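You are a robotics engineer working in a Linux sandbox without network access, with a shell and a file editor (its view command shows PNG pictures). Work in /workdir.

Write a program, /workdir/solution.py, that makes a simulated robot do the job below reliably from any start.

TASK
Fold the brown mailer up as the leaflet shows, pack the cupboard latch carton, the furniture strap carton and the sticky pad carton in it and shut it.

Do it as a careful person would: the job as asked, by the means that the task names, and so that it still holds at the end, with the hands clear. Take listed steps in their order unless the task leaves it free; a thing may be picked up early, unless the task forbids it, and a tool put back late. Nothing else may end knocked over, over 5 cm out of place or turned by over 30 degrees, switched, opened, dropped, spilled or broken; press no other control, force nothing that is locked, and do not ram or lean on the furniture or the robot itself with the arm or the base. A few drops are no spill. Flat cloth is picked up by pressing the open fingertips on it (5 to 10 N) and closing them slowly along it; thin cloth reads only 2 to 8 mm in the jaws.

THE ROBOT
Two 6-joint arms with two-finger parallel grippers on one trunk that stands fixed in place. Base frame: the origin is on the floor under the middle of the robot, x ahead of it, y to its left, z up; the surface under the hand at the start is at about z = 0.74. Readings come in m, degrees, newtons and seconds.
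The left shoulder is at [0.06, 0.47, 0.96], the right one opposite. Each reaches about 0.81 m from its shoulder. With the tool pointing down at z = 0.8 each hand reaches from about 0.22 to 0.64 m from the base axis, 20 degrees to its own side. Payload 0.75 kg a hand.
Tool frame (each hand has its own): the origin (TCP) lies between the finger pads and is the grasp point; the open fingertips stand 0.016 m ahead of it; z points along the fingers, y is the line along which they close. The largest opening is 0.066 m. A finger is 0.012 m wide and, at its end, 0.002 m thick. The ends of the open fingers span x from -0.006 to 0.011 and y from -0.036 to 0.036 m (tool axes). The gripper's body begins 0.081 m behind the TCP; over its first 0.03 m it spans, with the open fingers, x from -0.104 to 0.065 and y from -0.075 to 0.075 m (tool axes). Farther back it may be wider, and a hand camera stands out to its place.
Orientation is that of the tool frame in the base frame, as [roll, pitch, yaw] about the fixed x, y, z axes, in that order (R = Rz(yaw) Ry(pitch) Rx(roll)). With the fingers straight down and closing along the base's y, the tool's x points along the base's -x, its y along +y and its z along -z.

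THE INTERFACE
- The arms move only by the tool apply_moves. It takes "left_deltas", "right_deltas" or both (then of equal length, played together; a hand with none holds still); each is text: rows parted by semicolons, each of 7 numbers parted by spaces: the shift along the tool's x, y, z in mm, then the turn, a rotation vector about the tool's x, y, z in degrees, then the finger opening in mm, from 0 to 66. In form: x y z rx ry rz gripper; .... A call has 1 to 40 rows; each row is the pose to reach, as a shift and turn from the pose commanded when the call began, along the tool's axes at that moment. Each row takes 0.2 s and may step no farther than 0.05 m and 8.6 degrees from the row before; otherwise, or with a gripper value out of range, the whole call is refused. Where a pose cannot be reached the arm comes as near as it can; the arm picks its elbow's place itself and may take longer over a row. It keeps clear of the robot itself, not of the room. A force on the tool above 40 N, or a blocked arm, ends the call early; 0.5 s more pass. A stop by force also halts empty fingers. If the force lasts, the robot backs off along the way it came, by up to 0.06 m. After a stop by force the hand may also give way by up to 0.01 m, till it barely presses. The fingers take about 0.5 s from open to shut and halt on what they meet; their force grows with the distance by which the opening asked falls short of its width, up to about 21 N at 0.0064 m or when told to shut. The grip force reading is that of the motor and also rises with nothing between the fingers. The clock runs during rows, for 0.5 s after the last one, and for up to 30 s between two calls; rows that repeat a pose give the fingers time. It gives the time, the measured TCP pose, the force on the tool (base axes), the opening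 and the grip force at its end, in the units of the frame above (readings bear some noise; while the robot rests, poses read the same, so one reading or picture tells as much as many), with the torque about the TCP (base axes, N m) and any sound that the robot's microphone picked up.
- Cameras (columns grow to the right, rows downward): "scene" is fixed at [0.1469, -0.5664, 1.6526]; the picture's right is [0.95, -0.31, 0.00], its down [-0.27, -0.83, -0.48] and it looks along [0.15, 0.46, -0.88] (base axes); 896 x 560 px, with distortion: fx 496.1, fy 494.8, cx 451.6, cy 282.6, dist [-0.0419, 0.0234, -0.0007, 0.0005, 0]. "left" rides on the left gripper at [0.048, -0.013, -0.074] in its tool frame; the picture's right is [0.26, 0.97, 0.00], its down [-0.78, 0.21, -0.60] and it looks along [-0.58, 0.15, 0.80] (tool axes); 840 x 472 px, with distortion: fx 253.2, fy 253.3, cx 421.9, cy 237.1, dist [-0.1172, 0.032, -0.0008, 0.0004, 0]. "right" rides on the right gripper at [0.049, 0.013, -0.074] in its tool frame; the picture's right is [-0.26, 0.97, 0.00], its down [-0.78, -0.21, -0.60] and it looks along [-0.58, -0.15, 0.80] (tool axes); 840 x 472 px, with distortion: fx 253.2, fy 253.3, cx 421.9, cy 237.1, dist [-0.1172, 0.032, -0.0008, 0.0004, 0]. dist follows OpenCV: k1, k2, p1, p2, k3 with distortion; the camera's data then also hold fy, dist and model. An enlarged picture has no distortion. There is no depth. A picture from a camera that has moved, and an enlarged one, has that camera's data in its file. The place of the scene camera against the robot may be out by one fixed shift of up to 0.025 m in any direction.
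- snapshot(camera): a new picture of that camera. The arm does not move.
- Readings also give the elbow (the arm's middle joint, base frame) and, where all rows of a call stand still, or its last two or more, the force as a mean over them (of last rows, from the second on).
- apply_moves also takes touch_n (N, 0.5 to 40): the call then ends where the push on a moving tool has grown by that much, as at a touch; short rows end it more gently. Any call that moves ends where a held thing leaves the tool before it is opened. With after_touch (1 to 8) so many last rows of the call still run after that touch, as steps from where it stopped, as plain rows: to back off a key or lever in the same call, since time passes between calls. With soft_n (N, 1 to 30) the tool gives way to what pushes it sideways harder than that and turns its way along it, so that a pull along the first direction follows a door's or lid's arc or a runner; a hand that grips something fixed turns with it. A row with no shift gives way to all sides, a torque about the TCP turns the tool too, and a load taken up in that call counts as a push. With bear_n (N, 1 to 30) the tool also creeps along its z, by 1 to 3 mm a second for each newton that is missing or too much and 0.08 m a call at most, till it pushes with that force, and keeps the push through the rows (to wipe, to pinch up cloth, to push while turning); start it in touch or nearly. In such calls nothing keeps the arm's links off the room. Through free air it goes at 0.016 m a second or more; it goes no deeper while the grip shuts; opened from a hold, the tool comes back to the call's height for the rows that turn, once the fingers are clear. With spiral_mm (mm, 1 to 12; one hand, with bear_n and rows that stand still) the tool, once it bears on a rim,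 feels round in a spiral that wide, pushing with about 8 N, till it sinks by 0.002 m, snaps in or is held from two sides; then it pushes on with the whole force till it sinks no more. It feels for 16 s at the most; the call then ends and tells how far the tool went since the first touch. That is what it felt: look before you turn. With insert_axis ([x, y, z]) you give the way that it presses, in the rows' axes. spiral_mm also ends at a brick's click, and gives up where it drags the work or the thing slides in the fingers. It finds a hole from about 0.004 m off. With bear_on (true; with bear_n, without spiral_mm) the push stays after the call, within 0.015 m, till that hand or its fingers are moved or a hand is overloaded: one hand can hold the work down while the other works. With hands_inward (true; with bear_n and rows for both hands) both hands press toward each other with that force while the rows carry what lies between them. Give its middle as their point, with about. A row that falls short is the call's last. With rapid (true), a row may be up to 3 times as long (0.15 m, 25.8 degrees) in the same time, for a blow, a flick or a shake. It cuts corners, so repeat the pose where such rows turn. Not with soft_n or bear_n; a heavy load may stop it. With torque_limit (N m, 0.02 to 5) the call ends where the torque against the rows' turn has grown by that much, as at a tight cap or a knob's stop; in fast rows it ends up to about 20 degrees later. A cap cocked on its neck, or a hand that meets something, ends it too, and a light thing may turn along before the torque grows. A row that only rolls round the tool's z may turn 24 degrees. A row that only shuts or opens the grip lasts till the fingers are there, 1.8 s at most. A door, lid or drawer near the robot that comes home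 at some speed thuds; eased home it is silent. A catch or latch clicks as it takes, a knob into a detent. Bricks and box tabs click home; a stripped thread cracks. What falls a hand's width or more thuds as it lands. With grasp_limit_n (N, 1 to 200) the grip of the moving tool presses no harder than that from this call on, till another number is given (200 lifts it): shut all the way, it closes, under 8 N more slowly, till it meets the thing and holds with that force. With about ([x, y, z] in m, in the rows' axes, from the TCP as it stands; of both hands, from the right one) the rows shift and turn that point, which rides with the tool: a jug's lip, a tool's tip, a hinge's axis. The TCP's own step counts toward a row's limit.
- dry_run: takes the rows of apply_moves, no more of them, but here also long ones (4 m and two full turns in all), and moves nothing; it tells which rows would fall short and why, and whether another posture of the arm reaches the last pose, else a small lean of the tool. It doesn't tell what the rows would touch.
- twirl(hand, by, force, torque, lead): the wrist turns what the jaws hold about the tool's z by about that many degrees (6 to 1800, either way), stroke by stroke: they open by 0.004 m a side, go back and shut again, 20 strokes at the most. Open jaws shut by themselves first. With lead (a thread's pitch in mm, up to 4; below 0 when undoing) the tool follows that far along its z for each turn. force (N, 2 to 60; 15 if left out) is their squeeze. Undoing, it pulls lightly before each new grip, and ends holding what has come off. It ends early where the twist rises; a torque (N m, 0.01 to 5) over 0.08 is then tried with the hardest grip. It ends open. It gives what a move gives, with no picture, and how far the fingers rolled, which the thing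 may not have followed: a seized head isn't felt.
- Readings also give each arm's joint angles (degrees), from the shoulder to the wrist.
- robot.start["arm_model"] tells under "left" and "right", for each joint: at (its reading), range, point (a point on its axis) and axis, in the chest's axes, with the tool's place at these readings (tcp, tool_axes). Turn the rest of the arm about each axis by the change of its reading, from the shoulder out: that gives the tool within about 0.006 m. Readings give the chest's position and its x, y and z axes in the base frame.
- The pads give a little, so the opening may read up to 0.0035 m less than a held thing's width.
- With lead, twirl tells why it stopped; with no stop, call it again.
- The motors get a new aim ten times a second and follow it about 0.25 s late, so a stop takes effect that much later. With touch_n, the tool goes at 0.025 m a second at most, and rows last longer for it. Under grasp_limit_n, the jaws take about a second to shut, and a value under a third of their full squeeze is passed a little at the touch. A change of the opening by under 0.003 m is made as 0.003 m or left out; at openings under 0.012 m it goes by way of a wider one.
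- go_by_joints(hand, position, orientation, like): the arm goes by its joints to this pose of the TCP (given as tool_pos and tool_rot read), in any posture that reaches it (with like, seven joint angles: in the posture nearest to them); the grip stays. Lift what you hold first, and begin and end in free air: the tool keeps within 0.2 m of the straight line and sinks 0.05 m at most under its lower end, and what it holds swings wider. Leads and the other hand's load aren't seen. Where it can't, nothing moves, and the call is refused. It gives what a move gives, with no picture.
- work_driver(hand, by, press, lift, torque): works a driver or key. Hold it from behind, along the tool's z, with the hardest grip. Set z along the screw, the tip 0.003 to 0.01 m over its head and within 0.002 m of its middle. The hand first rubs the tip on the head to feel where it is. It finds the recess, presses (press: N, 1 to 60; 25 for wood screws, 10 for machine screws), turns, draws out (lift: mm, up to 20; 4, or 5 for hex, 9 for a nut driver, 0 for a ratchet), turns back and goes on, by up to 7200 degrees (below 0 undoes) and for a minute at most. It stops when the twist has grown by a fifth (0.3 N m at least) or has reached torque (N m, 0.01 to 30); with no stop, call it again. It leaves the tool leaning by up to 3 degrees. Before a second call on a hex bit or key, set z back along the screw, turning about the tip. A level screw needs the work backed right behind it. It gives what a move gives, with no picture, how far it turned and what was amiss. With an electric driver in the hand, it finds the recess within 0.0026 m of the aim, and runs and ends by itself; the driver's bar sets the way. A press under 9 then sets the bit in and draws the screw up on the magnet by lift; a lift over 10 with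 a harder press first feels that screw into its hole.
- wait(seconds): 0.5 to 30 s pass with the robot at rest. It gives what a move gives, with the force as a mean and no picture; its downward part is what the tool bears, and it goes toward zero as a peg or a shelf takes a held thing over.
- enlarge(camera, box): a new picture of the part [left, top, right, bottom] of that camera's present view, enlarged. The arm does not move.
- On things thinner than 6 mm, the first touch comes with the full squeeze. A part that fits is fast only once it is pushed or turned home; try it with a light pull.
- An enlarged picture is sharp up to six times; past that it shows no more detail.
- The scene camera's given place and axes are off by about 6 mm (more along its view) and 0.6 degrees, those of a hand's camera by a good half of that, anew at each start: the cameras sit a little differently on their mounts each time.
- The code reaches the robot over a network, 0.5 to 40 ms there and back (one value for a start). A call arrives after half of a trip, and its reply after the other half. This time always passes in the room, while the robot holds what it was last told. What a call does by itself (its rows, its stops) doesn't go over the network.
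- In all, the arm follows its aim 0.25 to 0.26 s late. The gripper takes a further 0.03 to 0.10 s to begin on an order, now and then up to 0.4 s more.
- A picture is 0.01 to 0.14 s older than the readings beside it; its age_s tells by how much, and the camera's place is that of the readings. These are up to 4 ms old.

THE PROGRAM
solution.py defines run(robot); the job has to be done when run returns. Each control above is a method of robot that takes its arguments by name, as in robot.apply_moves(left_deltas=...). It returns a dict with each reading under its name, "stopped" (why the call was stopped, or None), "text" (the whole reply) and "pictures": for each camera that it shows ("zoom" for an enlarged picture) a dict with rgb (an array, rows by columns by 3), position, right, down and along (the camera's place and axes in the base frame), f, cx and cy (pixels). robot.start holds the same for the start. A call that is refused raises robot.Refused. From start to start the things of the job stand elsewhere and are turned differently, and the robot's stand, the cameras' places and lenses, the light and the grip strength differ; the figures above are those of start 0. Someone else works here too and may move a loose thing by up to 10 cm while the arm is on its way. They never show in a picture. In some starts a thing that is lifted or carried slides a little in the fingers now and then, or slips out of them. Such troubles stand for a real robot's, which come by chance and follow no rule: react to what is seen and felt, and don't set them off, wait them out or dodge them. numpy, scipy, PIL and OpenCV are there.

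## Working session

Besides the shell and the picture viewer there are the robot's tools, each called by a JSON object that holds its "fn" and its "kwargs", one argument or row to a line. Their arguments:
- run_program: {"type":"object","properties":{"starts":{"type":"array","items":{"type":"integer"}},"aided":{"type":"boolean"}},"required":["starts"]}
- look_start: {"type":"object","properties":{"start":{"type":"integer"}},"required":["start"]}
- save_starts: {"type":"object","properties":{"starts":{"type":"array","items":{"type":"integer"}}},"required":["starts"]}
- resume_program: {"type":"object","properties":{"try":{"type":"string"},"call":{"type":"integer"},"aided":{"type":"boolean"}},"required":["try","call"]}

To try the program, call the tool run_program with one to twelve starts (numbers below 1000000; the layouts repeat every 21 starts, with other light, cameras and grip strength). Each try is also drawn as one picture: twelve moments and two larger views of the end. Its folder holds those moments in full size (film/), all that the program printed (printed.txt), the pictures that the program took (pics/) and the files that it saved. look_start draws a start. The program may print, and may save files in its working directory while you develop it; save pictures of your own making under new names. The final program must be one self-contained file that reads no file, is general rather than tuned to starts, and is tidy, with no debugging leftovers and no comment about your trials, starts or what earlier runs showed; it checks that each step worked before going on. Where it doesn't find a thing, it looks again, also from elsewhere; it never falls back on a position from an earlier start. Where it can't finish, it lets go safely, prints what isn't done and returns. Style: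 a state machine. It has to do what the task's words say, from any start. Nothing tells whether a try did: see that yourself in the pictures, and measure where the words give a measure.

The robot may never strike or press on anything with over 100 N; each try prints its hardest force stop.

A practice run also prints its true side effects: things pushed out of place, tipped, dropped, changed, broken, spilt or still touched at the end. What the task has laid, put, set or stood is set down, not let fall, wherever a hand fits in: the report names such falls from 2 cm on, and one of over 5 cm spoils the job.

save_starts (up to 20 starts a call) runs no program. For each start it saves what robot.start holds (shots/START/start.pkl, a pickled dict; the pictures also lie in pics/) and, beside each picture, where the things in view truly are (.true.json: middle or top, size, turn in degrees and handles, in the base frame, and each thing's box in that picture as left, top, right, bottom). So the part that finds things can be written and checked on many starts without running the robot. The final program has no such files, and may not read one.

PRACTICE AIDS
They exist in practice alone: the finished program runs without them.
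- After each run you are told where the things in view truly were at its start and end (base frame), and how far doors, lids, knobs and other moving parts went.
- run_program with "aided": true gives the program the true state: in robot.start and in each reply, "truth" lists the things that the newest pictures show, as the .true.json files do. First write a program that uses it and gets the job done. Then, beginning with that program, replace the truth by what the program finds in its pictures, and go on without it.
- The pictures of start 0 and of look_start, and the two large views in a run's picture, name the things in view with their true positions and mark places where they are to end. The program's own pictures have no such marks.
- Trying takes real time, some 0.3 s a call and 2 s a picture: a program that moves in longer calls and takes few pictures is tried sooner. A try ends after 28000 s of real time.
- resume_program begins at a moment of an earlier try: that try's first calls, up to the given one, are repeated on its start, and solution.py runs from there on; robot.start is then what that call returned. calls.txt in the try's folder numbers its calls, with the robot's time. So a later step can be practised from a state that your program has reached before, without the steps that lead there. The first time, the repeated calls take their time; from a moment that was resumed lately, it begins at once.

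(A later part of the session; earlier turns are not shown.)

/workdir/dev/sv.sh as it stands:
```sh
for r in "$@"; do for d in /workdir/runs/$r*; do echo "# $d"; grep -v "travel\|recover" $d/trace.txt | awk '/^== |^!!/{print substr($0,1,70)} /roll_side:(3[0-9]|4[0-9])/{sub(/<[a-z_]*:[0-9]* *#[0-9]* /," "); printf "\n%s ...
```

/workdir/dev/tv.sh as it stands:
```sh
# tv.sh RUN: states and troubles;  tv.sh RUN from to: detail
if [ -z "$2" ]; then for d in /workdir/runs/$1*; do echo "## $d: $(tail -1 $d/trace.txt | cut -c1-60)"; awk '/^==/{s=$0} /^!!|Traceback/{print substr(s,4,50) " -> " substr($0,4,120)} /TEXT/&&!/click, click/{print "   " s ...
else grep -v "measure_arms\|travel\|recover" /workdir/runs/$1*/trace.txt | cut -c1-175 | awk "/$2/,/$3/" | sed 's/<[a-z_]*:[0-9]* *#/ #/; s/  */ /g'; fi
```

{"fn": "run_program", "kwargs": {
  "starts": [300,301,302,303,304,305],
  "aided": true
}}

```text
start 300: the program ran to its end; ended at 995 s after 628 calls; force stops 0; side effects: none; picture: runs/079_start300/film.png
truly, at the start (base frame, m): brown mailer middle [0.301, -0.15, 0.741], turned -82.0 degrees; cupboard latch carton middle [0.428, 0.332, 0.748], turned 144.0 degrees; brown mailer inside top [0.305, -0.149, 0.743], turned -82.0 degrees; furniture strap carton middle [0.326, -0.365, 0.751], turned 42.0 degrees; sticky pad carton middle [0.464, -0.388, 0.748], turned 46.0 degrees; brown mailer right inner wall middle [0.328, -0.351, 0.741], turned to 0.0 degrees (shut 90.0, open 0.0); brown mailer right wall top middle [0.323, -0.314, 0.741], turned to -0.0 degrees (shut 90.0, open 0.0); brown mailer right outer wall middle [0.318, -0.276, 0.741], turned to -0.0 degrees (shut 90.0, open 0.0); brown mailer right back ear middle [0.405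, -0.252, 0.741], turned to -0.0 degrees (shut 90.0, open 0.0); brown mailer right front ear middle [0.228, -0.276, 0.741], turned to -0.0 degrees (shut 90.0, open 0.0); brown mailer right lid wing middle [0.494, -0.232, 0.741], turned to 0.0 degrees (shut 90.0, open 0.0); brown mailer left wall top middle [0.279, 0.015, 0.741], turned to 0.0 degrees (shut 90.0, open 0.0); brown mailer left inner wall middle [0.274, 0.052, 0.741], turned to 0.0 degrees (shut 90.0, open 0.0); brown mailer left outer wall middle [0.284, -0.023, 0.741], turned to -0.0 degrees (shut 90.0, open 0.0); brown mailer left back ear middle [0.375, -0.024, 0.741], turned to 0.0 degrees (shut 90.0, open 0.0); brown mailer left front ear middle [0.197, -0.047, 0.741], turned to -0.0 degrees (shut 90.0, open 0.0)
truly, at the end (base frame, m): brown mailer left wall top middle [0.344, 0.085, 0.81], turned to 93.3 degrees (shut 90.0, open 0.0); brown mailer right wall top middle [0.345, -0.095, 0.81], turned to 93.1 degrees (shut 90.0, open 0.0); brown mailer left outer wall middle [0.344, 0.088, 0.776], turned to 89.6 degrees (shut 90.0, open 0.0); brown mailer right outer wall middle [0.345, -0.099, 0.776], turned to 89.6 degrees (shut 90.0, open 0.0); brown mailer left lid wing middle [0.346, 0.077, 0.783], turned to 89.5 degrees (shut 90.0, open 0.0); brown mailer left inner wall middle [0.344, 0.081, 0.776], turned to 86.1 degrees (shut 90.0, open 0.0); brown mailer right lid wing middle [0.346, -0.087, 0.783], turned to 89.7 degrees (shut 90.0, open 0.0); brown mailer right inner wall middle [0.345, -0.091, 0.776], turned to 86.3 degrees (shut 90.0, open 0.0); brown mailer lid middle [0.345, -0.005, 0.808], turned to 91.3 degrees (shut 90.0, open 0.0); brown mailer front wall middle [0.287, -0.005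, 0.776], turned to 89.3 degrees (shut 90.0, open 0.0); brown mailer back wall middle [0.4, -0.005, 0.776], turned to 91.1 degrees (shut 90.0, open 0.0); mailer leaflet middle [0.743, -0.086, 0.873], turned -90.0 degrees
truly, parts that move: brown mailer right inner wall turns from 90 (shut) to 0 (open) degrees: 0 at the start, -0.1 to 110.7 on the way, 86.3 at the end; brown mailer right wall top turns from 90 (shut) to 0 (open) degrees: -0 at the start, -0.2 to 98.9 on the way, 93.1 at the end; brown mailer right outer wall turns from 90 (shut) to 0 (open) degrees: -0 at the start, -5.8 to 90.5 on the way, 89.6 at the end; brown mailer right back ear turns from 90 (shut) to 0 (open) degrees: -0 at the start, -10.8 to 172 on the way, 89.5 at the end; brown mailer right front ear turns from 90 (shut) to 0 (open) degrees: -0 at the start, -15.8 to 172 on the way, 89.5 at the end; brown mailer right lid wing turns from 90 (shut) to 0 (open) degrees: 0 at the start, 0 to 172 on the way, 89.7 at the end; brown mailer left wall top turns from 90 (shut) to 0 (open) degrees: 0 at the start, -0.1 to 99.8 on the way, 93.3 at the end; brown mailer left inner wall turns from 90 (shut) to 0 (open) degrees: 0 at the start, 0 to 110.3 on the way, 86.1 at the end
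the mailer is folded, packed and shut

start 301: the program ran to its end; ended at 1031 s after 649 calls; force stops 0; side effects: none; picture: runs/079_start301/film.png
truly, at the start (base frame, m): brown mailer middle [0.285, -0.137, 0.741], turned -75.0 degrees; cupboard latch carton middle [0.275, 0.312, 0.748], turned -140.0 degrees; brown mailer inside top [0.289, -0.136, 0.743], turned -75.0 degrees; furniture strap carton middle [0.266, -0.467, 0.748], turned -56.0 degrees; sticky pad carton middle [0.487, -0.342, 0.748], turned 108.0 degrees; brown mailer left outer wall middle [0.253, -0.013, 0.741], turned to -0.0 degrees (shut 90.0, open 0.0); brown mailer left wall top middle [0.244, 0.023, 0.741], turned to 0.0 degrees (shut 90.0, open 0.0); brown mailer left back ear middle [0.343, -0.003, 0.741], turned to 0.0 degrees (shut 90.0, open 0.0); brown mailer left inner wall middle [0.234, 0.059, 0.741], turned to 0.0 degrees (shut 90.0, open 0.0); brown mailer left front ear middle [0.169, -0.048, 0.741], turned to -0.0 degrees (shut 90.0, open 0.0); brown mailer right inner wall middle [0.336, -0.334, 0.741], turned to 0.0 degrees (shut 90.0, open 0.0); brown mailer back wall middle [0.373, -0.114, 0.741], turned to -0.0 degrees (shut 90.0, open 0.0); brown mailer left lid wing middle [0.433, 0.012, 0.741], turned to 0.0 degrees (shut 90.0, open 0.0); brown mailer right wall top middle [0.327, -0.298, 0.741], turned to 0.0 degrees (shut 90.0, open 0.0); brown mailer right outer wall middle [0.317, -0.261, 0.741], turned to -0.0 degrees (shut 90.0, open 0.0); brown mailer front wall middle [0.197, -0.16, 0.741], turned to 0.0 degrees (shut 90.0, open 0.0)
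truly, at the end (base frame, m): brown mailer middle [0.34, 0.001, 0.741], turned -90.0 degrees; cupboard latch carton middle [0.338, 0.008, 0.751], turned 92.0 degrees; furniture strap carton middle [0.34, 0.001, 0.768], turned 89.0 degrees; sticky pad carton middle [0.342, 0.003, 0.784], turned -90.0 degrees; brown mailer right wall top middle [0.34, -0.089, 0.81], turned to 92.5 degrees (shut 90.0, open 0.0); brown mailer left wall top middle [0.34, 0.092, 0.81], turned to 92.3 degrees (shut 90.0, open 0.0); brown mailer right outer wall middle [0.34, -0.092, 0.776], turned to 89.6 degrees (shut 90.0, open 0.0); brown mailer left outer wall middle [0.34, 0.095, 0.776], turned to 89.6 degrees (shut 90.0, open 0.0); brown mailer right lid wing middle [0.342, -0.081, 0.783], turned to 89.2 degrees (shut 90.0, open 0.0); brown mailer left lid wing middle [0.341, 0.083, 0.783], turned to 90.0 degrees (shut 90.0, open 0.0); brown mailer right inner wall middle [0.34, -0.085, 0.776], turned to 86.9 degrees (shut 90.0, open 0.0); brown mailer left inner wall middle [0.34, 0.088, 0.776], turned to 87.1 degrees (shut 90.0, open 0.0); brown mailer right back ear middle [0.371, -0.089, 0.774], turned to 89.5 degrees (shut 90.0, open 0.0); brown mailer lid middle [0.34, 0.001, 0.808], turned to 91.3 degrees (shut 90.0, open 0.0); brown mailer tuck flap middle [0.286, 0.001, 0.775], turned to 88.3 degrees (shut 90.0, open 0.0); brown mailer front wall middle [0.283, 0.001, 0.776], turned to 89.3 degrees (shut 90.0, open 0.0)
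truly, parts that move: brown mailer left outer wall turns from 90 (shut) to 0 (open) degrees: -0 at the start, -0 to 90.4 on the way, 89.6 at the end; brown mailer left wall top turns from 90 (shut) to 0 (open) degrees: 0 at the start, -0.1 to 100.5 on the way, 92.3 at the end; brown mailer left back ear turns from 90 (shut) to 0 (open) degrees: 0 at the start, -62 to 172 on the way, 89.5 at the end; brown mailer left inner wall turns from 90 (shut) to 0 (open) degrees: 0 at the start, 0 to 108.3 on the way, 87.1 at the end; brown mailer left front ear turns from 90 (shut) to 0 (open) degrees: -0 at the start, -51.5 to 172 on the way, 89.5 at the end; brown mailer right inner wall turns from 90 (shut) to 0 (open) degrees: 0 at the start, -0.1 to 100 on the way, 86.9 at the end; brown mailer back wall turns from 90 (shut) to 0 (open) degrees: -0 at the start, -0 to 143.4 on the way, 91 at the end; brown mailer left lid wing turns from 90 (shut) to 0 (open) degrees: 0 at the start, -6 to 172 on the way, 90 at the end
pack the sticky pad carton: a move ended early: stopped in row 8 (right hand): the held thing left the tool; the commanded pose is now the measured one
letting go: the right hand does not hold the sticky pad carton
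the mailer is folded, packed and shut

start 302: the program ran to its end; ended at 970 s after 612 calls; force stops 0; side effects: none; picture: runs/079_start302/film.png
truly, at the start (base frame, m): brown mailer middle [0.311, 0.051, 0.741], turned -85.0 degrees; cupboard latch carton middle [0.454, 0.4, 0.748], turned -115.0 degrees; brown mailer inside top [0.315, 0.051, 0.743], turned -85.0 degrees; furniture strap carton middle [0.259, -0.317, 0.748], turned 28.0 degrees; sticky pad carton middle [0.483, -0.25, 0.748], turned -148.0 degrees; brown mailer left outer wall middle [0.301, 0.178, 0.741], turned to -0.0 degrees (shut 90.0, open 0.0); brown mailer left back ear middle [0.391, 0.173, 0.741], turned to 0.0 degrees (shut 90.0, open 0.0); brown mailer back wall middle [0.402, 0.058, 0.741], turned to -0.0 degrees (shut 90.0, open 0.0); brown mailer left wall top middle [0.298, 0.216, 0.741], turned to 0.0 degrees (shut 90.0, open 0.0); brown mailer left front ear middle [0.212, 0.158, 0.741], turned to -0.0 degrees (shut 90.0, open 0.0); brown mailer front wall middle [0.221, 0.043, 0.741], turned to 0.0 degrees (shut 90.0, open 0.0); brown mailer left inner wall middle [0.294, 0.253, 0.741], turned to 0.0 degrees (shut 90.0, open 0.0); brown mailer left lid wing middle [0.482, 0.173, 0.741], turned to 0.0 degrees (shut 90.0, open 0.0); brown mailer lid middle [0.491, 0.065, 0.741], turned to -0.0 degrees (shut 90.0, open 0.0); brown mailer right back ear middle [0.41, -0.057, 0.741], turned to 0.0 degrees (shut 90.0, open 0.0); brown mailer right outer wall middle [0.322, -0.077, 0.741], turned to -0.0 degrees (shut 90.0, open 0.0)
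truly, at the end (base frame, m): brown mailer right wall top middle [0.346, -0.082, 0.81], turned to 90.9 degrees (shut 90.0, open 0.0); brown mailer left wall top middle [0.337, 0.098, 0.81], turned to 93.0 degrees (shut 90.0, open 0.0); brown mailer right outer wall middle [0.347, -0.086, 0.776], turned to 89.6 degrees (shut 90.0, open 0.0); brown mailer left outer wall middle [0.337, 0.101, 0.776], turned to 89.6 degrees (shut 90.0, open 0.0); brown mailer right lid wing middle [0.348, -0.074, 0.783], turned to 89.3 degrees (shut 90.0, open 0.0); brown mailer right inner wall middle [0.346, -0.078, 0.776], turned to 88.5 degrees (shut 90.0, open 0.0); brown mailer left lid wing middle [0.339, 0.09, 0.783], turned to 89.1 degrees (shut 90.0, open 0.0); brown mailer left inner wall middle [0.337, 0.094, 0.776], turned to 86.4 degrees (shut 90.0, open 0.0); brown mailer lid middle [0.342, 0.008, 0.808], turned to 91.4 degrees (shut 90.0, open 0.0); brown mailer front wall middle [0.285, 0.005, 0.776], turned to 89.4 degrees (shut 90.0, open 0.0); brown mailer back wall middle [0.398, 0.011, 0.776], turned to 91.0 degrees (shut 90.0, open 0.0)
truly, parts that move: brown mailer left outer wall turns from 90 (shut) to 0 (open) degrees: -0 at the start, -0 to 90.4 on the way, 89.6 at the end; brown mailer left back ear turns from 90 (shut) to 0 (open) degrees: 0 at the start, -60.5 to 172 on the way, 89.5 at the end; brown mailer back wall turns from 90 (shut) to 0 (open) degrees: -0 at the start, -0 to 143.5 on the way, 91 at the end; brown mailer left wall top turns from 90 (shut) to 0 (open) degrees: 0 at the start, -0.2 to 100.4 on the way, 93 at the end; brown mailer left front ear turns from 90 (shut) to 0 (open) degrees: -0 at the start, -49.8 to 172 on the way,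 89.5 at the end; brown mailer front wall turns from 90 (shut) to 0 (open) degrees: 0 at the start, 0 to 146.6 on the way, 89.4 at the end; brown mailer left inner wall turns from 90 (shut) to 0 (open) degrees: 0 at the start, 0 to 108.4 on the way, 86.4 at the end; brown mailer left lid wing turns from 90 (shut) to 0 (open) degrees: 0 at the start, -5.1 to 172 on the way, 89.1 at the end
the mailer is folded, packed and shut

start 303: the program ran to its end; ended at 1073 s after 667 calls; force stops 0; side effects: none; picture: runs/079_start303/film.png
truly, at the start (base frame, m): brown mailer middle [0.309, 0.018, 0.741], turned -72.0 degrees; cupboard latch carton middle [0.358, 0.319, 0.748], turned 143.0 degrees; brown mailer inside top [0.313, 0.019, 0.743], turned -72.0 degrees; furniture strap carton middle [0.246, -0.34, 0.748], turned -119.0 degrees; sticky pad carton middle [0.618, -0.249, 0.748], turned 5.0 degrees; brown mailer left back ear middle [0.358, 0.156, 0.741], turned to 0.0 degrees (shut 90.0, open 0.0); brown mailer left lid wing middle [0.446, 0.177, 0.741], turned to 0.0 degrees (shut 90.0, open 0.0); brown mailer back wall middle [0.395, 0.047, 0.741], turned to -0.0 degrees (shut 90.0, open 0.0); brown mailer lid middle [0.48, 0.075, 0.741], turned to -0.0 degrees (shut 90.0, open 0.0); brown mailer left outer wall middle [0.268, 0.139, 0.741], turned to -0.0 degrees (shut 90.0, open 0.0); brown mailer left wall top middle [0.256, 0.175, 0.741], turned to 0.0 degrees (shut 90.0, open 0.0); brown mailer left inner wall middle [0.245, 0.211, 0.741], turned to 0.0 degrees (shut 90.0, open 0.0); brown mailer tuck flap middle [0.561, 0.102, 0.741], turned to -0.0 degrees (shut 90.0, open 0.0); brown mailer left front ear middle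 [0.188, 0.099, 0.741], turned to -0.0 degrees (shut 90.0, open 0.0); brown mailer right lid wing middle [0.514, -0.027, 0.741], turned to 0.0 degrees (shut 90.0, open 0.0); brown mailer right back ear middle [0.431, -0.063, 0.741], turned to 0.0 degrees (shut 90.0, open 0.0)
truly, at the end (base frame, m): brown mailer right wall top middle [0.346, -0.094, 0.81], turned to 92.9 degrees (shut 90.0, open 0.0); brown mailer left wall top middle [0.347, 0.087, 0.81], turned to 93.3 degrees (shut 90.0, open 0.0); brown mailer right outer wall middle [0.346, -0.097, 0.776], turned to 89.6 degrees (shut 90.0, open 0.0); brown mailer left outer wall middle [0.347, 0.09, 0.776], turned to 89.6 degrees (shut 90.0, open 0.0); brown mailer right lid wing middle [0.347, -0.085, 0.783], turned to 90.3 degrees (shut 90.0, open 0.0); brown mailer right inner wall middle [0.346, -0.09, 0.776], turned to 86.5 degrees (shut 90.0, open 0.0); brown mailer left lid wing middle [0.348, 0.079, 0.783], turned to 89.4 degrees (shut 90.0, open 0.0); brown mailer left inner wall middle [0.347, 0.083, 0.776], turned to 86.1 degrees (shut 90.0, open 0.0); brown mailer lid middle [0.347, -0.004, 0.808], turned to 91.4 degrees (shut 90.0, open 0.0); brown mailer front wall middle [0.289, -0.003, 0.776], turned to 89.4 degrees (shut 90.0, open 0.0); brown mailer back wall middle [0.402, -0.004, 0.776], turned to 90.9 degrees (shut 90.0, open 0.0)
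truly, parts that move: brown mailer left back ear turns from 90 (shut) to 0 (open) degrees: 0 at the start, -61 to 172 on the way, 89.5 at the end; brown mailer left lid wing turns from 90 (shut) to 0 (open) degrees: 0 at the start, -9.5 to 172 on the way, 89.4 at the end; brown mailer back wall turns from 90 (shut) to 0 (open) degrees: -0 at the start, -0 to 143.4 on the way, 90.9 at the end; brown mailer lid turns from 90 (shut) to 0 (open) degrees: -0 at the start, -78.6 to 91.5 on the way, 91.4 at the end; brown mailer left outer wall turns from 90 (shut) to 0 (open) degrees: -0 at the start, -0.2 to 90.8 on the way, 89.6 at the end; brown mailer left wall top turns from 90 (shut) to 0 (open) degrees: 0 at the start, -0.7 to 98.5 on the way, 93.3 at the end; brown mailer left inner wall turns from 90 (shut) to 0 (open) degrees: 0 at the start, -0.4 to 110.6 on the way, 86.1 at the end; brown mailer tuck flap turns from 90 (shut) to 0 (open) degrees: -0 at the start, -0.5 to 127.4 on the way, 88.2 at the end
clear the table: the fingers came down on something beside the sticky pad carton
shut the lid: the tuck flap stands at 62 degrees
the mailer is folded, packed and shut

start 304: the program ran to its end; ended at 1027 s after 651 calls; force stops 0; side effects: none; picture: runs/079_start304/film.png
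truly, at the start (base frame, m): brown mailer middle [0.291, -0.082, 0.741], turned -62.0 degrees; cupboard latch carton middle [0.287, 0.332, 0.748], turned 51.0 degrees; brown mailer inside top [0.295, -0.08, 0.743], turned -62.0 degrees; furniture strap carton middle [0.282, -0.386, 0.748], turned -179.0 degrees; sticky pad carton middle [0.418, -0.379, 0.748], turned -3.0 degrees; brown mailer back wall middle [0.372, -0.039, 0.741], turned to -0.0 degrees (shut 90.0, open 0.0); brown mailer left back ear middle [0.316, 0.062, 0.741], turned to 0.0 degrees (shut 90.0, open 0.0); brown mailer lid middle [0.451, 0.003, 0.741], turned to -0.0 degrees (shut 90.0, open 0.0); brown mailer left lid wing middle [0.4, 0.098, 0.741], turned to 0.0 degrees (shut 90.0, open 0.0); brown mailer left outer wall middle [0.231, 0.031, 0.741], turned to -0.0 degrees (shut 90.0, open 0.0); brown mailer left wall top middle [0.213, 0.064, 0.741], turned to 0.0 degrees (shut 90.0, open 0.0); brown mailer right back ear middle [0.425, -0.141, 0.741], turned to 0.0 degrees (shut 90.0, open 0.0); brown mailer right lid wing middle [0.501, -0.092, 0.741], turned to 0.0 degrees (shut 90.0, open 0.0); brown mailer tuck flap middle [0.526, 0.044, 0.741], turned to -0.0 degrees (shut 90.0, open 0.0); brown mailer left inner wall middle [0.196, 0.097, 0.741], turned to 0.0 degrees (shut 90.0, open 0.0); brown mailer front wall middle [0.211, -0.125, 0.741], turned to 0.0 degrees (shut 90.0, open 0.0)
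truly, at the end (base frame, m): brown mailer middle [0.345, 0.003, 0.741], turned -88.0 degrees; furniture strap carton middle [0.346, 0.005, 0.768], turned -90.0 degrees; sticky pad carton middle [0.346, 0.006, 0.784], turned 92.0 degrees; brown mailer left wall top middle [0.342, 0.093, 0.81], turned to 91.8 degrees (shut 90.0, open 0.0); brown mailer right wall top middle [0.348, -0.087, 0.81], turned to 93.1 degrees (shut 90.0, open 0.0); brown mailer left outer wall middle [0.342, 0.097, 0.776], turned to 89.6 degrees (shut 90.0, open 0.0); brown mailer right outer wall middle [0.348, -0.09, 0.776], turned to 89.6 degrees (shut 90.0, open 0.0); brown mailer right front ear middle [0.316, -0.088, 0.775], turned to 89.5 degrees (shut 90.0, open 0.0); brown mailer left lid wing middle [0.344, 0.085, 0.783], turned to 89.7 degrees (shut 90.0, open 0.0); brown mailer left front ear middle [0.31, 0.092, 0.775], turned to 89.5 degrees (shut 90.0, open 0.0); brown mailer right lid wing middle [0.349, -0.079, 0.783], turned to 89.6 degrees (shut 90.0, open 0.0); brown mailer left inner wall middle [0.342, 0.09, 0.776], turned to 87.6 degrees (shut 90.0, open 0.0); brown mailer right inner wall middle [0.348, -0.083, 0.776], turned to 86.3 degrees (shut 90.0, open 0.0); brown mailer right back ear middle [0.379, -0.086, 0.774], turned to 89.5 degrees (shut 90.0, open 0.0); brown mailer lid middle [0.345, 0.003, 0.808], turned to 91.3 degrees (shut 90.0, open 0.0); brown mailer front wall middle [0.288, 0.001, 0.776], turned to 89.3 degrees (shut 90.0, open 0.0)
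truly, parts that move: brown mailer back wall turns from 90 (shut) to 0 (open) degrees: -0 at the start, -0 to 144.6 on the way, 91.1 at the end; brown mailer left back ear turns from 90 (shut) to 0 (open) degrees: 0 at the start, -62.2 to 172 on the way, 89.5 at the end; brown mailer lid turns from 90 (shut) to 0 (open) degrees: -0 at the start, -80.7 to 91.3 on the way, 91.3 at the end; brown mailer left lid wing turns from 90 (shut) to 0 (open) degrees: 0 at the start, -8 to 172 on the way, 89.7 at the end; brown mailer left outer wall turns from 90 (shut) to 0 (open) degrees: -0 at the start, -0 to 90.8 on the way, 89.6 at the end; brown mailer left wall top turns from 90 (shut) to 0 (open) degrees: 0 at the start, -0.7 to 98.9 on the way, 91.8 at the end; brown mailer right back ear turns from 90 (shut) to 0 (open) degrees: 0 at the start, -12.4 to 172 on the way, 89.5 at the end; brown mailer right lid wing turns from 90 (shut) to 0 (open) degrees: 0 at the start, 0 to 172 on the way, 89.6 at the end
fold the left side: the left inner wall did not come up
the mailer is folded, packed and shut

start 305: the program ran to its end; ended at 1012 s after 639 calls; force stops 0; side effects: none; picture: runs/079_start305/film.png
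truly, at the start (base frame, m): brown mailer middle [0.251, 0.015, 0.741], turned -69.0 degrees; cupboard latch carton middle [0.46, 0.358, 0.748], turned 158.0 degrees; brown mailer inside top [0.255, 0.017, 0.743], turned -69.0 degrees; furniture strap carton middle [0.441, -0.231, 0.748], turned 2.0 degrees; sticky pad carton middle [0.332, -0.33, 0.748], turned 31.0 degrees; brown mailer left lid wing middle [0.382, 0.18, 0.741], turned to 0.0 degrees (shut 90.0, open 0.0); brown mailer left back ear middle [0.295, 0.155, 0.741], turned to 0.0 degrees (shut 90.0, open 0.0); brown mailer lid middle [0.42, 0.079, 0.741], turned to -0.0 degrees (shut 90.0, open 0.0); brown mailer back wall middle [0.337, 0.048, 0.741], turned to -0.0 degrees (shut 90.0, open 0.0); brown mailer tuck flap middle [0.5, 0.109, 0.741], turned to -0.0 degrees (shut 90.0, open 0.0); brown mailer right wall top middle [0.31, -0.14, 0.741], turned to 0.0 degrees (shut 90.0, open 0.0); brown mailer left outer wall middle [0.206, 0.135, 0.741], turned to -0.0 degrees (shut 90.0, open 0.0); brown mailer right inner wall middle [0.323, -0.175, 0.741], turned to 0.0 degrees (shut 90.0, open 0.0); brown mailer right outer wall middle [0.296, -0.104, 0.741], turned to -0.0 degrees (shut 90.0, open 0.0); brown mailer left wall top middle [0.193, 0.171, 0.741], turned to 0.0 degrees (shut 90.0, open 0.0); brown mailer right back ear middle [0.376, -0.061, 0.741], turned to 0.0 degrees (shut 90.0, open 0.0)
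truly, at the end (base frame, m): brown mailer middle [0.347, 0.002, 0.741], turned -90.0 degrees; brown mailer inside top [0.351, 0.002, 0.743], turned -90.0 degrees; brown mailer right wall top middle [0.347, -0.088, 0.81], turned to 93.1 degrees (shut 90.0, open 0.0); brown mailer left wall top middle [0.346, 0.092, 0.81], turned to 92.8 degrees (shut 90.0, open 0.0); brown mailer right outer wall middle [0.347, -0.091, 0.776], turned to 89.6 degrees (shut 90.0, open 0.0); brown mailer right front ear middle [0.316, -0.088, 0.775], turned to 89.5 degrees (shut 90.0, open 0.0); brown mailer left outer wall middle [0.346, 0.096, 0.776], turned to 89.6 degrees (shut 90.0, open 0.0); brown mailer right lid wing middle [0.349, -0.08, 0.783], turned to 90.2 degrees (shut 90.0, open 0.0); brown mailer right inner wall middle [0.347, -0.084, 0.776], turned to 86.3 degrees (shut 90.0, open 0.0); brown mailer left lid wing middle [0.348, 0.084, 0.783], turned to 89.6 degrees (shut 90.0, open 0.0); brown mailer left inner wall middle [0.346, 0.088, 0.776], turned to 86.6 degrees (shut 90.0, open 0.0); brown mailer left back ear middle [0.377, 0.092, 0.774], turned to 89.5 degrees (shut 90.0, open 0.0); brown mailer lid middle [0.347, 0.002, 0.808], turned to 91.4 degrees (shut 90.0, open 0.0); brown mailer tuck flap middle [0.293, 0.002, 0.775], turned to 88.2 degrees (shut 90.0, open 0.0); brown mailer front wall middle [0.29, 0.002, 0.776], turned to 89.4 degrees (shut 90.0, open 0.0); brown mailer back wall middle [0.403, 0.002, 0.776], turned to 91.0 degrees (shut 90.0, open 0.0)
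truly, parts that move: brown mailer left lid wing turns from 90 (shut) to 0 (open) degrees: 0 at the start, -4.3 to 172 on the way, 89.6 at the end; brown mailer left back ear turns from 90 (shut) to 0 (open) degrees: 0 at the start, -63.5 to 172 on the way, 89.5 at the end; brown mailer lid turns from 90 (shut) to 0 (open) degrees: -0 at the start, -80.1 to 91.5 on the way, 91.4 at the end; brown mailer back wall turns from 90 (shut) to 0 (open) degrees: -0 at the start, -0 to 143.9 on the way, 91 at the end; brown mailer tuck flap turns from 90 (shut) to 0 (open) degrees: -0 at the start, -0 to 129.5 on the way, 88.2 at the end; brown mailer right wall top turns from 90 (shut) to 0 (open) degrees: 0 at the start, -0.2 to 99.5 on the way, 93.1 at the end; brown mailer left outer wall turns from 90 (shut) to 0 (open) degrees: -0 at the start, -0.5 to 90.5 on the way, 89.6 at the end; brown mailer right inner wall turns from 90 (shut) to 0 (open) degrees: 0 at the start, 0 to 109.2 on the way, 86.3 at the end
pack the cupboard latch carton: the left hand does not hold the cupboard latch carton
the mailer is folded, packed and shut
```

```bash
cd /workdir/dev; cp final_v1.py ../solution.py; sh tv.sh 079 | grep -v "held thing left the tool; the commanded pose is now the measured one"; cd ../runs; for d in 079*; do awk -v d=$d '/^== fold the (right|left) side/{s=$4; n=0} /roll_side:31/{n++} /heard: click/{printf "%s:%s:%d ", substr(d,10), substr(s,1,1), n} /tabs of/{printf "%s:%s:FAIL ", substr(d,10), substr(s,1,1)}' $d/trace.txt; done; echo; for d in 079*; do grep -h "roll_side:3[23]\|press_ears:15" $d/trace.txt | sed 's/<[a-z_]*:[0-9]* *#[0-9]* / /; s/  */ /g; s/ tip \[[^]]*\]//' | tr '\n' ';' | cut -c1-420; echo; done
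```

```text
## /workdir/runs/079_start300: == end t995 real1105
## /workdir/runs/079_start301: == end t1030 real1158
pack the sticky pad carton  ck14_560.pkl t887 real ->  a move ended early: stopped in row 8 (right hand): the held thing left the tool; the commanded pose is now the measured
## /workdir/runs/079_start302: == end t970 real1082
## /workdir/runs/079_start303: == end t1073 real1152
clear the table  ck01_39.pkl t46 real44 ->  the fingers came down on something beside the sticky pad carton
shut the lid  ck15_600.pkl t943 real1015 ->  the tuck flap stands at 62 degrees
## /workdir/runs/079_start304: == end t1026 real1147
fold the left side  ck08_351.pkl t538 real596 ->  the left inner wall did not come up
## /workdir/runs/079_start305: == end t1011 real1102
pack the cupboard latch carton  ck12_505.pkl t800  ->  the left hand does not hold the cupboard latch carton
300:r:1 300:l:1 301:r:1 301:l:1 302:r:1 302:l:1 303:r:1 303:l:1 304:r:1 304:l:1 305:r:1 305:l:1 
 press_ears:15 l err [12. 3.9 9.3] F [ 6 -4 7] w0.0; press_ears:15 l err [ 2.3 3.4 -0.6] F [-3 3 4] w0.0; press_ears:15 l err [ 0.8 -1.1 2.1] F [ 1 0 17] w33.3; roll_side:32 r err [0.7 0.7 0.8] F [4 6 1] w8.9; roll_side:33 r err [-2.5 0.5 -3.7] F [3 3 8] w10.1; roll_side:32 l err [ 0.6 -2. 3.3] F [ 3 -3 0] w8.9; roll_side:33 l err [-0.9 -1.5 0.6] F [1 0 9] w10.1;

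 press_ears:15 l err [11.3 4.8 9.3] F [ 7 -4 8] w0.0; press_ears:15 l err [1.4 1.5 1.8] F [-5 5 15] w33.6; roll_side:32 r err [0.5 1.7 3. ] F [5 5 0] w9.1; roll_side:33 r err [-1. 1.7 2.3] F [1 2 9] w9.8; roll_side:32 l err [4. 0.3 0.7] F [ 4 -4 0] w9.3; roll_side:33 l err [-2. 1. -7.2] F [ 2 -2 6] w10.2;

 press_ears:15 l err [-0.2 2.8 -1.3] F [-4 4 6] w0.0; press_ears:15 l err [ 1. -0.7 2.1] F [ 1 0 17] w32.7; roll_side:32 r err [-2.9 2.5 -3.1] F [ 4 6 -2] w9.2; roll_side:33 r err [-4.1 2.4 -3.1] F [ 2 3 11] w10.0; roll_side:32 l err [0.2 0.5 0.1] F [ 3 -4 2] w9.5; roll_side:33 l err [-2.3 1. -4.1] F [ 1 -1 9] w10.0;

 press_ears:15 l err [11.2 7.4 6.6] F [ 8 -3 8] w0.0; press_ears:15 l err [0.1 2.2 0.5] F [-2 1 17] w33.3; roll_side:32 r err [-0.7 0.8 -1.8] F [1 3 0] w9.5; roll_side:33 r err [-3.2 0.7 -5.1] F [3 4 8] w10.1; roll_side:32 l err [-4.7 -5. -1.7] F [ 4 -7 0] w9.5; roll_side:33 l err [-6.9 -4.2 -3.4] F [ 3 -6 10] w10.1;

 press_ears:15 l err [10.9 4. 9.8] F [ 5 -3 7] w0.0; press_ears:15 l err [ 0.2 -1.2 2.1] F [-2 1 16] w34.0; roll_side:32 r err [-0.7 4.5 2.7] F [ 4 5 -4] w8.9; roll_side:33 r err [-1.1 4.3 5.2] F [ 0 1 13] w9.6; roll_side:32 l err [-1.7 -5. 3.5] F [ 3 -6 1] w8.9; roll_side:33 l err [-2.9 -4.3 3.4] F [ 1 -2 10] w10.0;

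 press_ears:15 l err [ 0.1 -0.5 2.2] F [ 0 2 16] w33.0; roll_side:32 r err [-0.4 1.9 3.2] F [1 4 0] w9.0; roll_side:33 r err [-1.5 1.4 3.9] F [0 1 9] w10.2; roll_side:32 l err [ 1.1 -1.5 -0.1] F [ 4 -7 1] w9.0; roll_side:33 l err [-1.4 -1.1 -2.8] F [ 3 -5 9] w9.9;
```

```bash
cd /workdir/dev; sh tv.sh 079_start303 "== clear the table" "!!" | tail -8; echo; sh tv.sh 079_start305 "== pack the cupboard" "!!" | tail -9; echo; sh tv.sh 079_start301 "== pack the sticky" "== shut" | cut -c1-150 | head -30; echo; sh tv.sh 079_start304 "== fold the left side" "!!" | tail -14
```

```text
 close_lid:19 #625 l tip [-26.3 20.1 88. ] err [-0.4 0.1 -0.7] F [-2 -2 3] w43.7
 close_lid:20 #626 l tip [-45.7 21.9 91.9] err [ 0.8 1.9 -1.8] F [ 0 -1 -4] w62.6
 close_lid:24 #627 l tip [-58.2 23.1 61.9] err [ 2.7 3.1 -2.1] F [ 2 -1 4] w62.6
 close_lid:25 #628 l tip [-58.5 23.3 60.5] err [ 2.3 3.3 -1.9] F [ 0 0 16] w63.0
 close_lid:26 #629 l tip [-63. 20.1 113.5] err [-2.1 0.1 -0.5] F [ 0 0 -4] w62.3
 release:6 #631 r tip [ -2.6 -141.1 134.8] err [-0.2 -1.9 -0.5] F [ 4 3 -2] w0.0
 LOOK shut:18 p143 [340.3 -1.5] 0.2 327/378 330/377 | dB -5.7 1.5 0.2 z0 t0 (2s)
!! the tuck flap stands at 62 degrees

 close_lid:18 #627 l tip [-19.2 21.1 103.8] err [-0.1 1.1 -0. ] F [-1 -6 0] w40.2
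 close_lid:19 #628 l tip [-25.1 21.3 89.2] err [0.8 1.3 0.5] F [-2 -1 4] w43.5
 close_lid:20 #629 l tip [-43.8 22.6 93. ] err [ 2.7 2.6 -0.6] F [ 3 0 -3] w62.1
 close_lid:24 #630 l tip [-56.7 24.2 61.8] err [ 4.1 4.2 -2.2] F [1 0 5] w62.1
 close_lid:25 #631 l tip [-56.7 23.9 61.3] err [ 4.1 3.9 -1.2] F [ 0 2 20] w62.4
 close_lid:26 #632 l tip [-60.6 21.8 111.7] err [ 0.3 1.8 -2.3] F [ 0 0 -4] w61.8
 release:6 #634 r tip [ 1.1 -136.2 137.6] err [1.7 1.4 1.8] F [ 3 4 -3] w0.0
 LOOK shut:18 p147 [338.9 0.1] 0.3 306/343 305/342 | dB -8.1 -1.9 0.3 z0 t0 lid=87(91) (2s)
== end t1011 real1102

== pack the sticky pad carton ck14_560.pkl t887 real1019
 approach:13 #561 r tip [ 128.5 -349.2 54.6] err [-1.7 2.8 -1.9] F [0 1 2] w65.9
 CARTON p131 spc [ 484.9 -354.7 740. ] -0 h16 mis 0.7 | true [ 486. -356. 748.] -180 t0
 pick:4 #564 r tip [ 155.6 -348.6 27.5] err [-1.2 3.3 -1. ] F [-5 -1 4] w65.9
 pick:6 #569 r tip [ 155.9 -351.2 7.5] err [-0.9 0.7 1. ] F [1 0 2] w65.9
 pick:9 #570 r tip [ 156. -351.5 5.5] err [-0.8 0.5 -1. ] F [-2 0 2] w41.1
 pick:12 #571 r tip [ 157.9 -350.1 33.8] err [1.1 1.8 2.3] F [ 3 0 -4] w41.1
 TEXT stopped in row 8 (right hand): the held thing left the tool; the commanded pose is now the measured one
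 put_in:10 #572 r tip [ 73.6 -280.2 37.2] err [0. 0. 0.] F [1 1 0] w14.2
!! a move ended early: stopped in row 8 (right hand): the held thing left the tool; the commanded pose is now the measured one
 [f132] dB -4.3 -0.5 -1.2 z0 t0
== pack the sticky pad carton ck14_580.pkl t914 real1036
 LOOK pack:3 p134 [336.9 0.6] 0.1 526/749 525/749 | dB -3.1 -0.4 0.1 z0 t0 lbe=96(90) (0s)
 lies_inside:2 #584 r tip [ -5. -64.6 114.6] err [-0. -4.6 -5.4] F [-3 -5 0] w65.9
 CARTON p135 spc None | true [ 429. -303. 748.] -145 t0
 approach:13 #588 r tip [ 120.9 -355.9 54.6] err [-1.4 -0.5 -1.9] F [0 1 1] w65.9
 CARTON p136 spc [ 433.2 -301.7 740. ] 40 h16 mis 4.4 | true [ 429. -303. 748.] -145 t0
 approach:13 #591 r tip [ 76.5 -318.2 56.3] err [-0. 0.5 -0.2] F [0 1 1] w65.9
 CARTON p137 spc [ 427.8 -302. 740. ] 35 h16 mis 0.7 | true [ 429. -303. 748.] -145 t0
 pick:4 #594 r tip [ 90.7 -302.4 27.5] err [ 0.5 0.4 -1. ] F [-4 -1 1] w65.9
 pick:6 #595 r tip [ 90.1 -302.7 5.5] err [-0.1 0.1 -1. ] F [1 2 2] w65.9
 pick:9 #596 r tip [ 89.1 -303. 4.8] err [-1.1 -0.2 -1.7] F [0 0 4] w41.1
 pick:12 #597 r tip [ 90.2 -302.8 30.3] err [-0.1 0.1 -1.2] F [ 0 0 -3] w41.1
 put_in:10 #598 r tip [ 2.1 -219.3 106.3] err [ 0.1 0.7 -0.2] F [ 1 1 -4] w41.1
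 LOOK put_in:11<pack:9 p139 [337.1 1.8] -0.2 343/568 343/568 | dB -2.9 0.8 -0.2 z0 t0 lbe=96(90) (0s)
 put_in:12 #602 r tip [ 1.2 -1.1 81.7] err [-0.8 -1.1 -2.8] F [-1 0 1] w41.1
 set_down:2 #607 r tip [ 3.4 1.4 45.1] err [1.4 1.4 2.8] F [0 1 2] w41.1
 set_down:3 #608 r tip [ 3.1 0.8 43.3] err [1.1 0.8 1. ] F [-2 -2 1] w47.0
 set_down:5 #609 r tip [ 3.5 1.5 122.8] err [1.5 1.5 0.5] F [ 1 2 -3] w47.0
 put_in:15 #610 r tip [ 3.4 1. 131.9] err [1.4 1. 0.4] F [ 1 2 -3] w47.0

 bring_lid_over:13 #631 l tip [ 29.3 169.7 154.5] err [ 1.8 -0.3 2.7] F [ 4 -2 -3] w0.0
 LOOK shut:12 p145 [341.6 1. ] 1.8 242/351 241/351 | dB -3.4 -2.0 -0.2 z1 t0 lid=42(40) tf=64(65) (1s)
 close_lid:15 #636 l tip [-17.8 21.5 137.8] err [ 0.3 1.5 -0.3] F [ 0 -1 2] w65.9
 close_lid:16 #637 l tip [-24.5 20. 126. ] err [-1.6 0. -0.8] F [ 4 -5 -1] w63.3
 close_lid:17 #638 l tip [-12.2 20.4 115.6] err [ 0. 0.4 -0.9] F [ 0 -4 2] w40.3
 close_lid:18 #639 l tip [-20.3 20.6 103.9] err [-1.2 0.6 0.1] F [-1 -4 2] w40.3
 close_lid:19 #640 l tip [-25.6 21.1 87.5] err [ 0.3 1.1 -1.2] F [-3 1 4] w43.7
 close_lid:20 #641 l tip [-44.1 21.5 92.6] err [ 2.4 1.5 -1.1] F [ 2 0 -3] w62.2
 close_lid:24 #642 l tip [-57.5 24. 61.5] err [ 3.4 4. -2.5] F [-1 -1 6] w62.2
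 close_lid:25 #643 l tip [-57.5 24.1 61.1] err [ 3.4 4.1 -1.4] F [ 0 1 17] w62.5
 close_lid:26 #644 l tip [-62.2 19.6 113.7] err [-1.3 -0.4 -0.3] F [ 0 -1 -3] w61.8
 release:6 #646 r tip [ 0. -137.1 136.2] err [1.8 0.8 0.5] F [ 3 4 -2] w0.0
 LOOK shut:18 p147 [341.6 0.8] 1.5 292/344 292/345 | dB -3.4 -2.2 -0.5 z0 t0 lid=87(91) (2s)
== end t1026 real1147
```

```bash
cd /workdir/dev; python3 show.py 079_start303 142 143; sh tv.sh 079_start303 "== clear the table" "!!" | head -60 | grep -B6 -m1 "!!"; echo; sh tv.sh 079_start305 "== pack the cupboard" "!!" | grep -B6 -m1 "!!"; echo; sh tv.sh 079_start304 "== fold the left side" "!!" | grep -B12 -m1 "!!"; sed -n 1,195p track.py | awk '/^def refine/,0'
```

```text
 set_down:3 #65 l tip [156.5 308. 6.5] err [ 0.1 -0.2 -1. ] F [-1 2 1] w63.0
 set_down:5 #66 l tip [157.3 307.2 88.6] err [ 1. -1. 1.1] F [ 0 0 -4] w63.0
 approach:13 #67 r tip [ 159.6 -338.8 48.4] err [-3.9 -0.3 -8.1] F [-6 -1 1] w65.1
 CARTON p17 spc [ 614.8 -244.8 740. ] 5 h16 mis 0.8 | true [ 618. -249. 748.] 5 t0
 pick:4 #70 r tip [ 199.7 -350.7 28.1] err [ 2. -3.5 -0.4] F [-11 0 0] w65.1
 pick:6 #75 r tip [ 198.7 -347.5 10.6] err [ 1. -0.2 4.1] F [-3 1 1] w65.1
!! the fingers came down on something beside the sticky pad carton

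== pack the cupboard latch carton ck12_505.pkl t800 real915
 approach:13 #506 l tip [ 95.9 352.5 58. ] err [ 2.4 -4. 0.5] F [ 0 -1 3] w63.6
 CARTON p122 clc [455.1 361.1 740. ] -180 h17 mis 1.0 | true [461. 364. 748.] -180 t0
 pick:4 #509 l tip [119.2 357.8 28.1] err [-1.5 -2.6 -1.4] F [-5 0 2] w63.6
 pick:6 #511 l tip [119.8 361.8 8.8] err [-0.9 1.4 1.3] F [ 0 -1 3] w63.6
 pick:9 #512 l tip [118. 362.5 6.2] err [-2.7 2.1 -1.3] F [-2 0 1] w0.0
!! the left hand does not hold the cupboard latch carton

 LOOK lift_edge:3<raise_side:11 p93 [397.8 -1.1] -0.5 154/217 111/217 | dB -3.2 -2.1 -0.5 z1 t1 (0s)
 lift_edge:12 #368 l tip [ -2.9 215.6 15.9] err [ 0.1 -0.5 2.5] F [0 0 2] w51.4
 lift_edge:14 #372 l tip [ -2.7 216.7 4.3] err [0.3 0.6 0.8] F [-3 2 11] w51.4
 lift_edge:15 #373 l tip [ -5.3 208.1 4.3] err [-2.3 -2. 0.9] F [-4 8 2] w49.6
 lift_edge:17 #374 l tip [ -4.7 206.7 19.5] err [-1.7 -2.7 1.6] F [ 5 2 -3] w49.6
 lift_edge:17 #375 l tip [ -4.6 204.6 31.3] err [-1.6 -2.1 0.3] F [ 5 2 -3] w49.6
 lift_edge:17 #376 l tip [ -6.9 201.2 43.1] err [-3.9 -1. -0.3] F [ 5 1 -1] w49.6
 lift_edge:17 #377 l tip [ -7.1 197.2 51.8] err [-4.1 1.3 -2.9] F [ 6 1 -2] w49.2
 lift_edge:17 #378 l tip [ -8.3 189.8 60.5] err [-5.3 1.5 -4.3] F [ 4 -1 -3] w49.2
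 lift_edge:17 #379 l tip [ -9.4 180.2 67.8] err [-6.4 0.9 -5.4] F [ 5 -1 -4] w49.2
 lift_edge:18 #380 l tip [ -4.1 215.7 80. ] err [-1.1 2.2 -1.1] F [ 4 -2 -3] w48.8
 LOOK lift_edge:20<raise_side:11 p94 [396.7 -2.3] -0.3 158/229 164/229 | dB -3.3 -1.3 -0.3 z1 t0 lwt=8(-1) liw=-4(-0) (0s)
!! the left inner wall did not come up
def refine(sights, box, loose, sure=(6, 6, 3)):
    """Fits the base's place and the creases in `loose` (name: spread) to the edges; each camera may be a little off.
    Gives the mailer, and how many edge points were met out of how many."""
    names = list(loose)
    spread = np.r_[sure, [loose[name] for name in names], np.tile([0.4] * 3 + [0.15] * 3, len(sights))]
    x, first, yaw = np.zeros(len(spread)), 3 + len(names), box.pose.yaw

    def model():
        return Mailer(on_table(*(box.pose.p[:2] + x[:2]), yaw + x[2]), box.angles | {n: box.angles[n] + d for n, d in zip(names, x[3:])})

    for radius in (7, 5, 3, 2.5, 2.5):
        now, rows, offsets, clear = model(), [], [], []
        for k, sight in enumerate(sights):
            points, along, out, index = sight.edges(now)
            if not len(index):
                continue
            own, view = slice(first + 6 * k, first + 6 * k + 6), sight.view
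            camera = view.pose.nudged(x[own])
            pixels, normals = view.normals(points, along, out, camera)
            gain = np.stack([np.sum((view.pixels(points + 0.05 * e, camera) - pixels) * normals, 1) / 0.05 for e in np.eye(3)], 1)
            J = np.zeros((len(index), len(x)))
            J[:, :2], J[:, 2] = gain[:, :2], np.radians(np.cross(points - now.pose.p, gain)[:, 2])
            for j, name in enumerate(names):
                pivot, axis = now.hinge(name)
                J[:, 3 + j] = np.radians(np.cross(points - pivot, gain) @ axis) * MOVES_WITH[name][EDGE_PANEL[index]]
            J[:, own] = -np.c_[gain, np.radians(np.cross(points - camera.p, gain))]
            offset, strength = sight.steps(pixels, normals, radius)
            rows, offsets, clear = rows + [J], offsets + [offset], clear + [strength > 0.08]
        if not rows:
            return box, 0, 0
        J, offsets, clear = (np.concatenate(a) for a in (rows, offsets, clear))
        step, rest, _ = robust_step(J[clear], offsets[clear], max(0.8, radius / 4), np.diag(1 / spread ** 2), x)
        x += step
    return model(), int((np.abs(rest) < 1.3).sum()), len(clear)


def fit_mailer(sights, box, reach, seek, loose):
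    """Seeks the mailer's place, then the creases in `seek` (name: span), and refines all of them."""
    while reach >= 4:
        box, reach = seek_base(sights, box, reach, min(reach / 3, 24)), reach / 4 if reach > 24 else 0
    for name, span in seek.items():
        box = seek_angle(sights, box, name, span)
    return refine(sights, box, dict.fromkeys(seek, 5) | loose)


def blank_from(view, box):
    """Like camera_over_blank, for a blank that may lie some way off."""
    return camera_over_blank(view, box.pose) or camera_over_blank(view, seek_base([Sight(view, card_hue([view], box))], box, 60, 10).pose)
```

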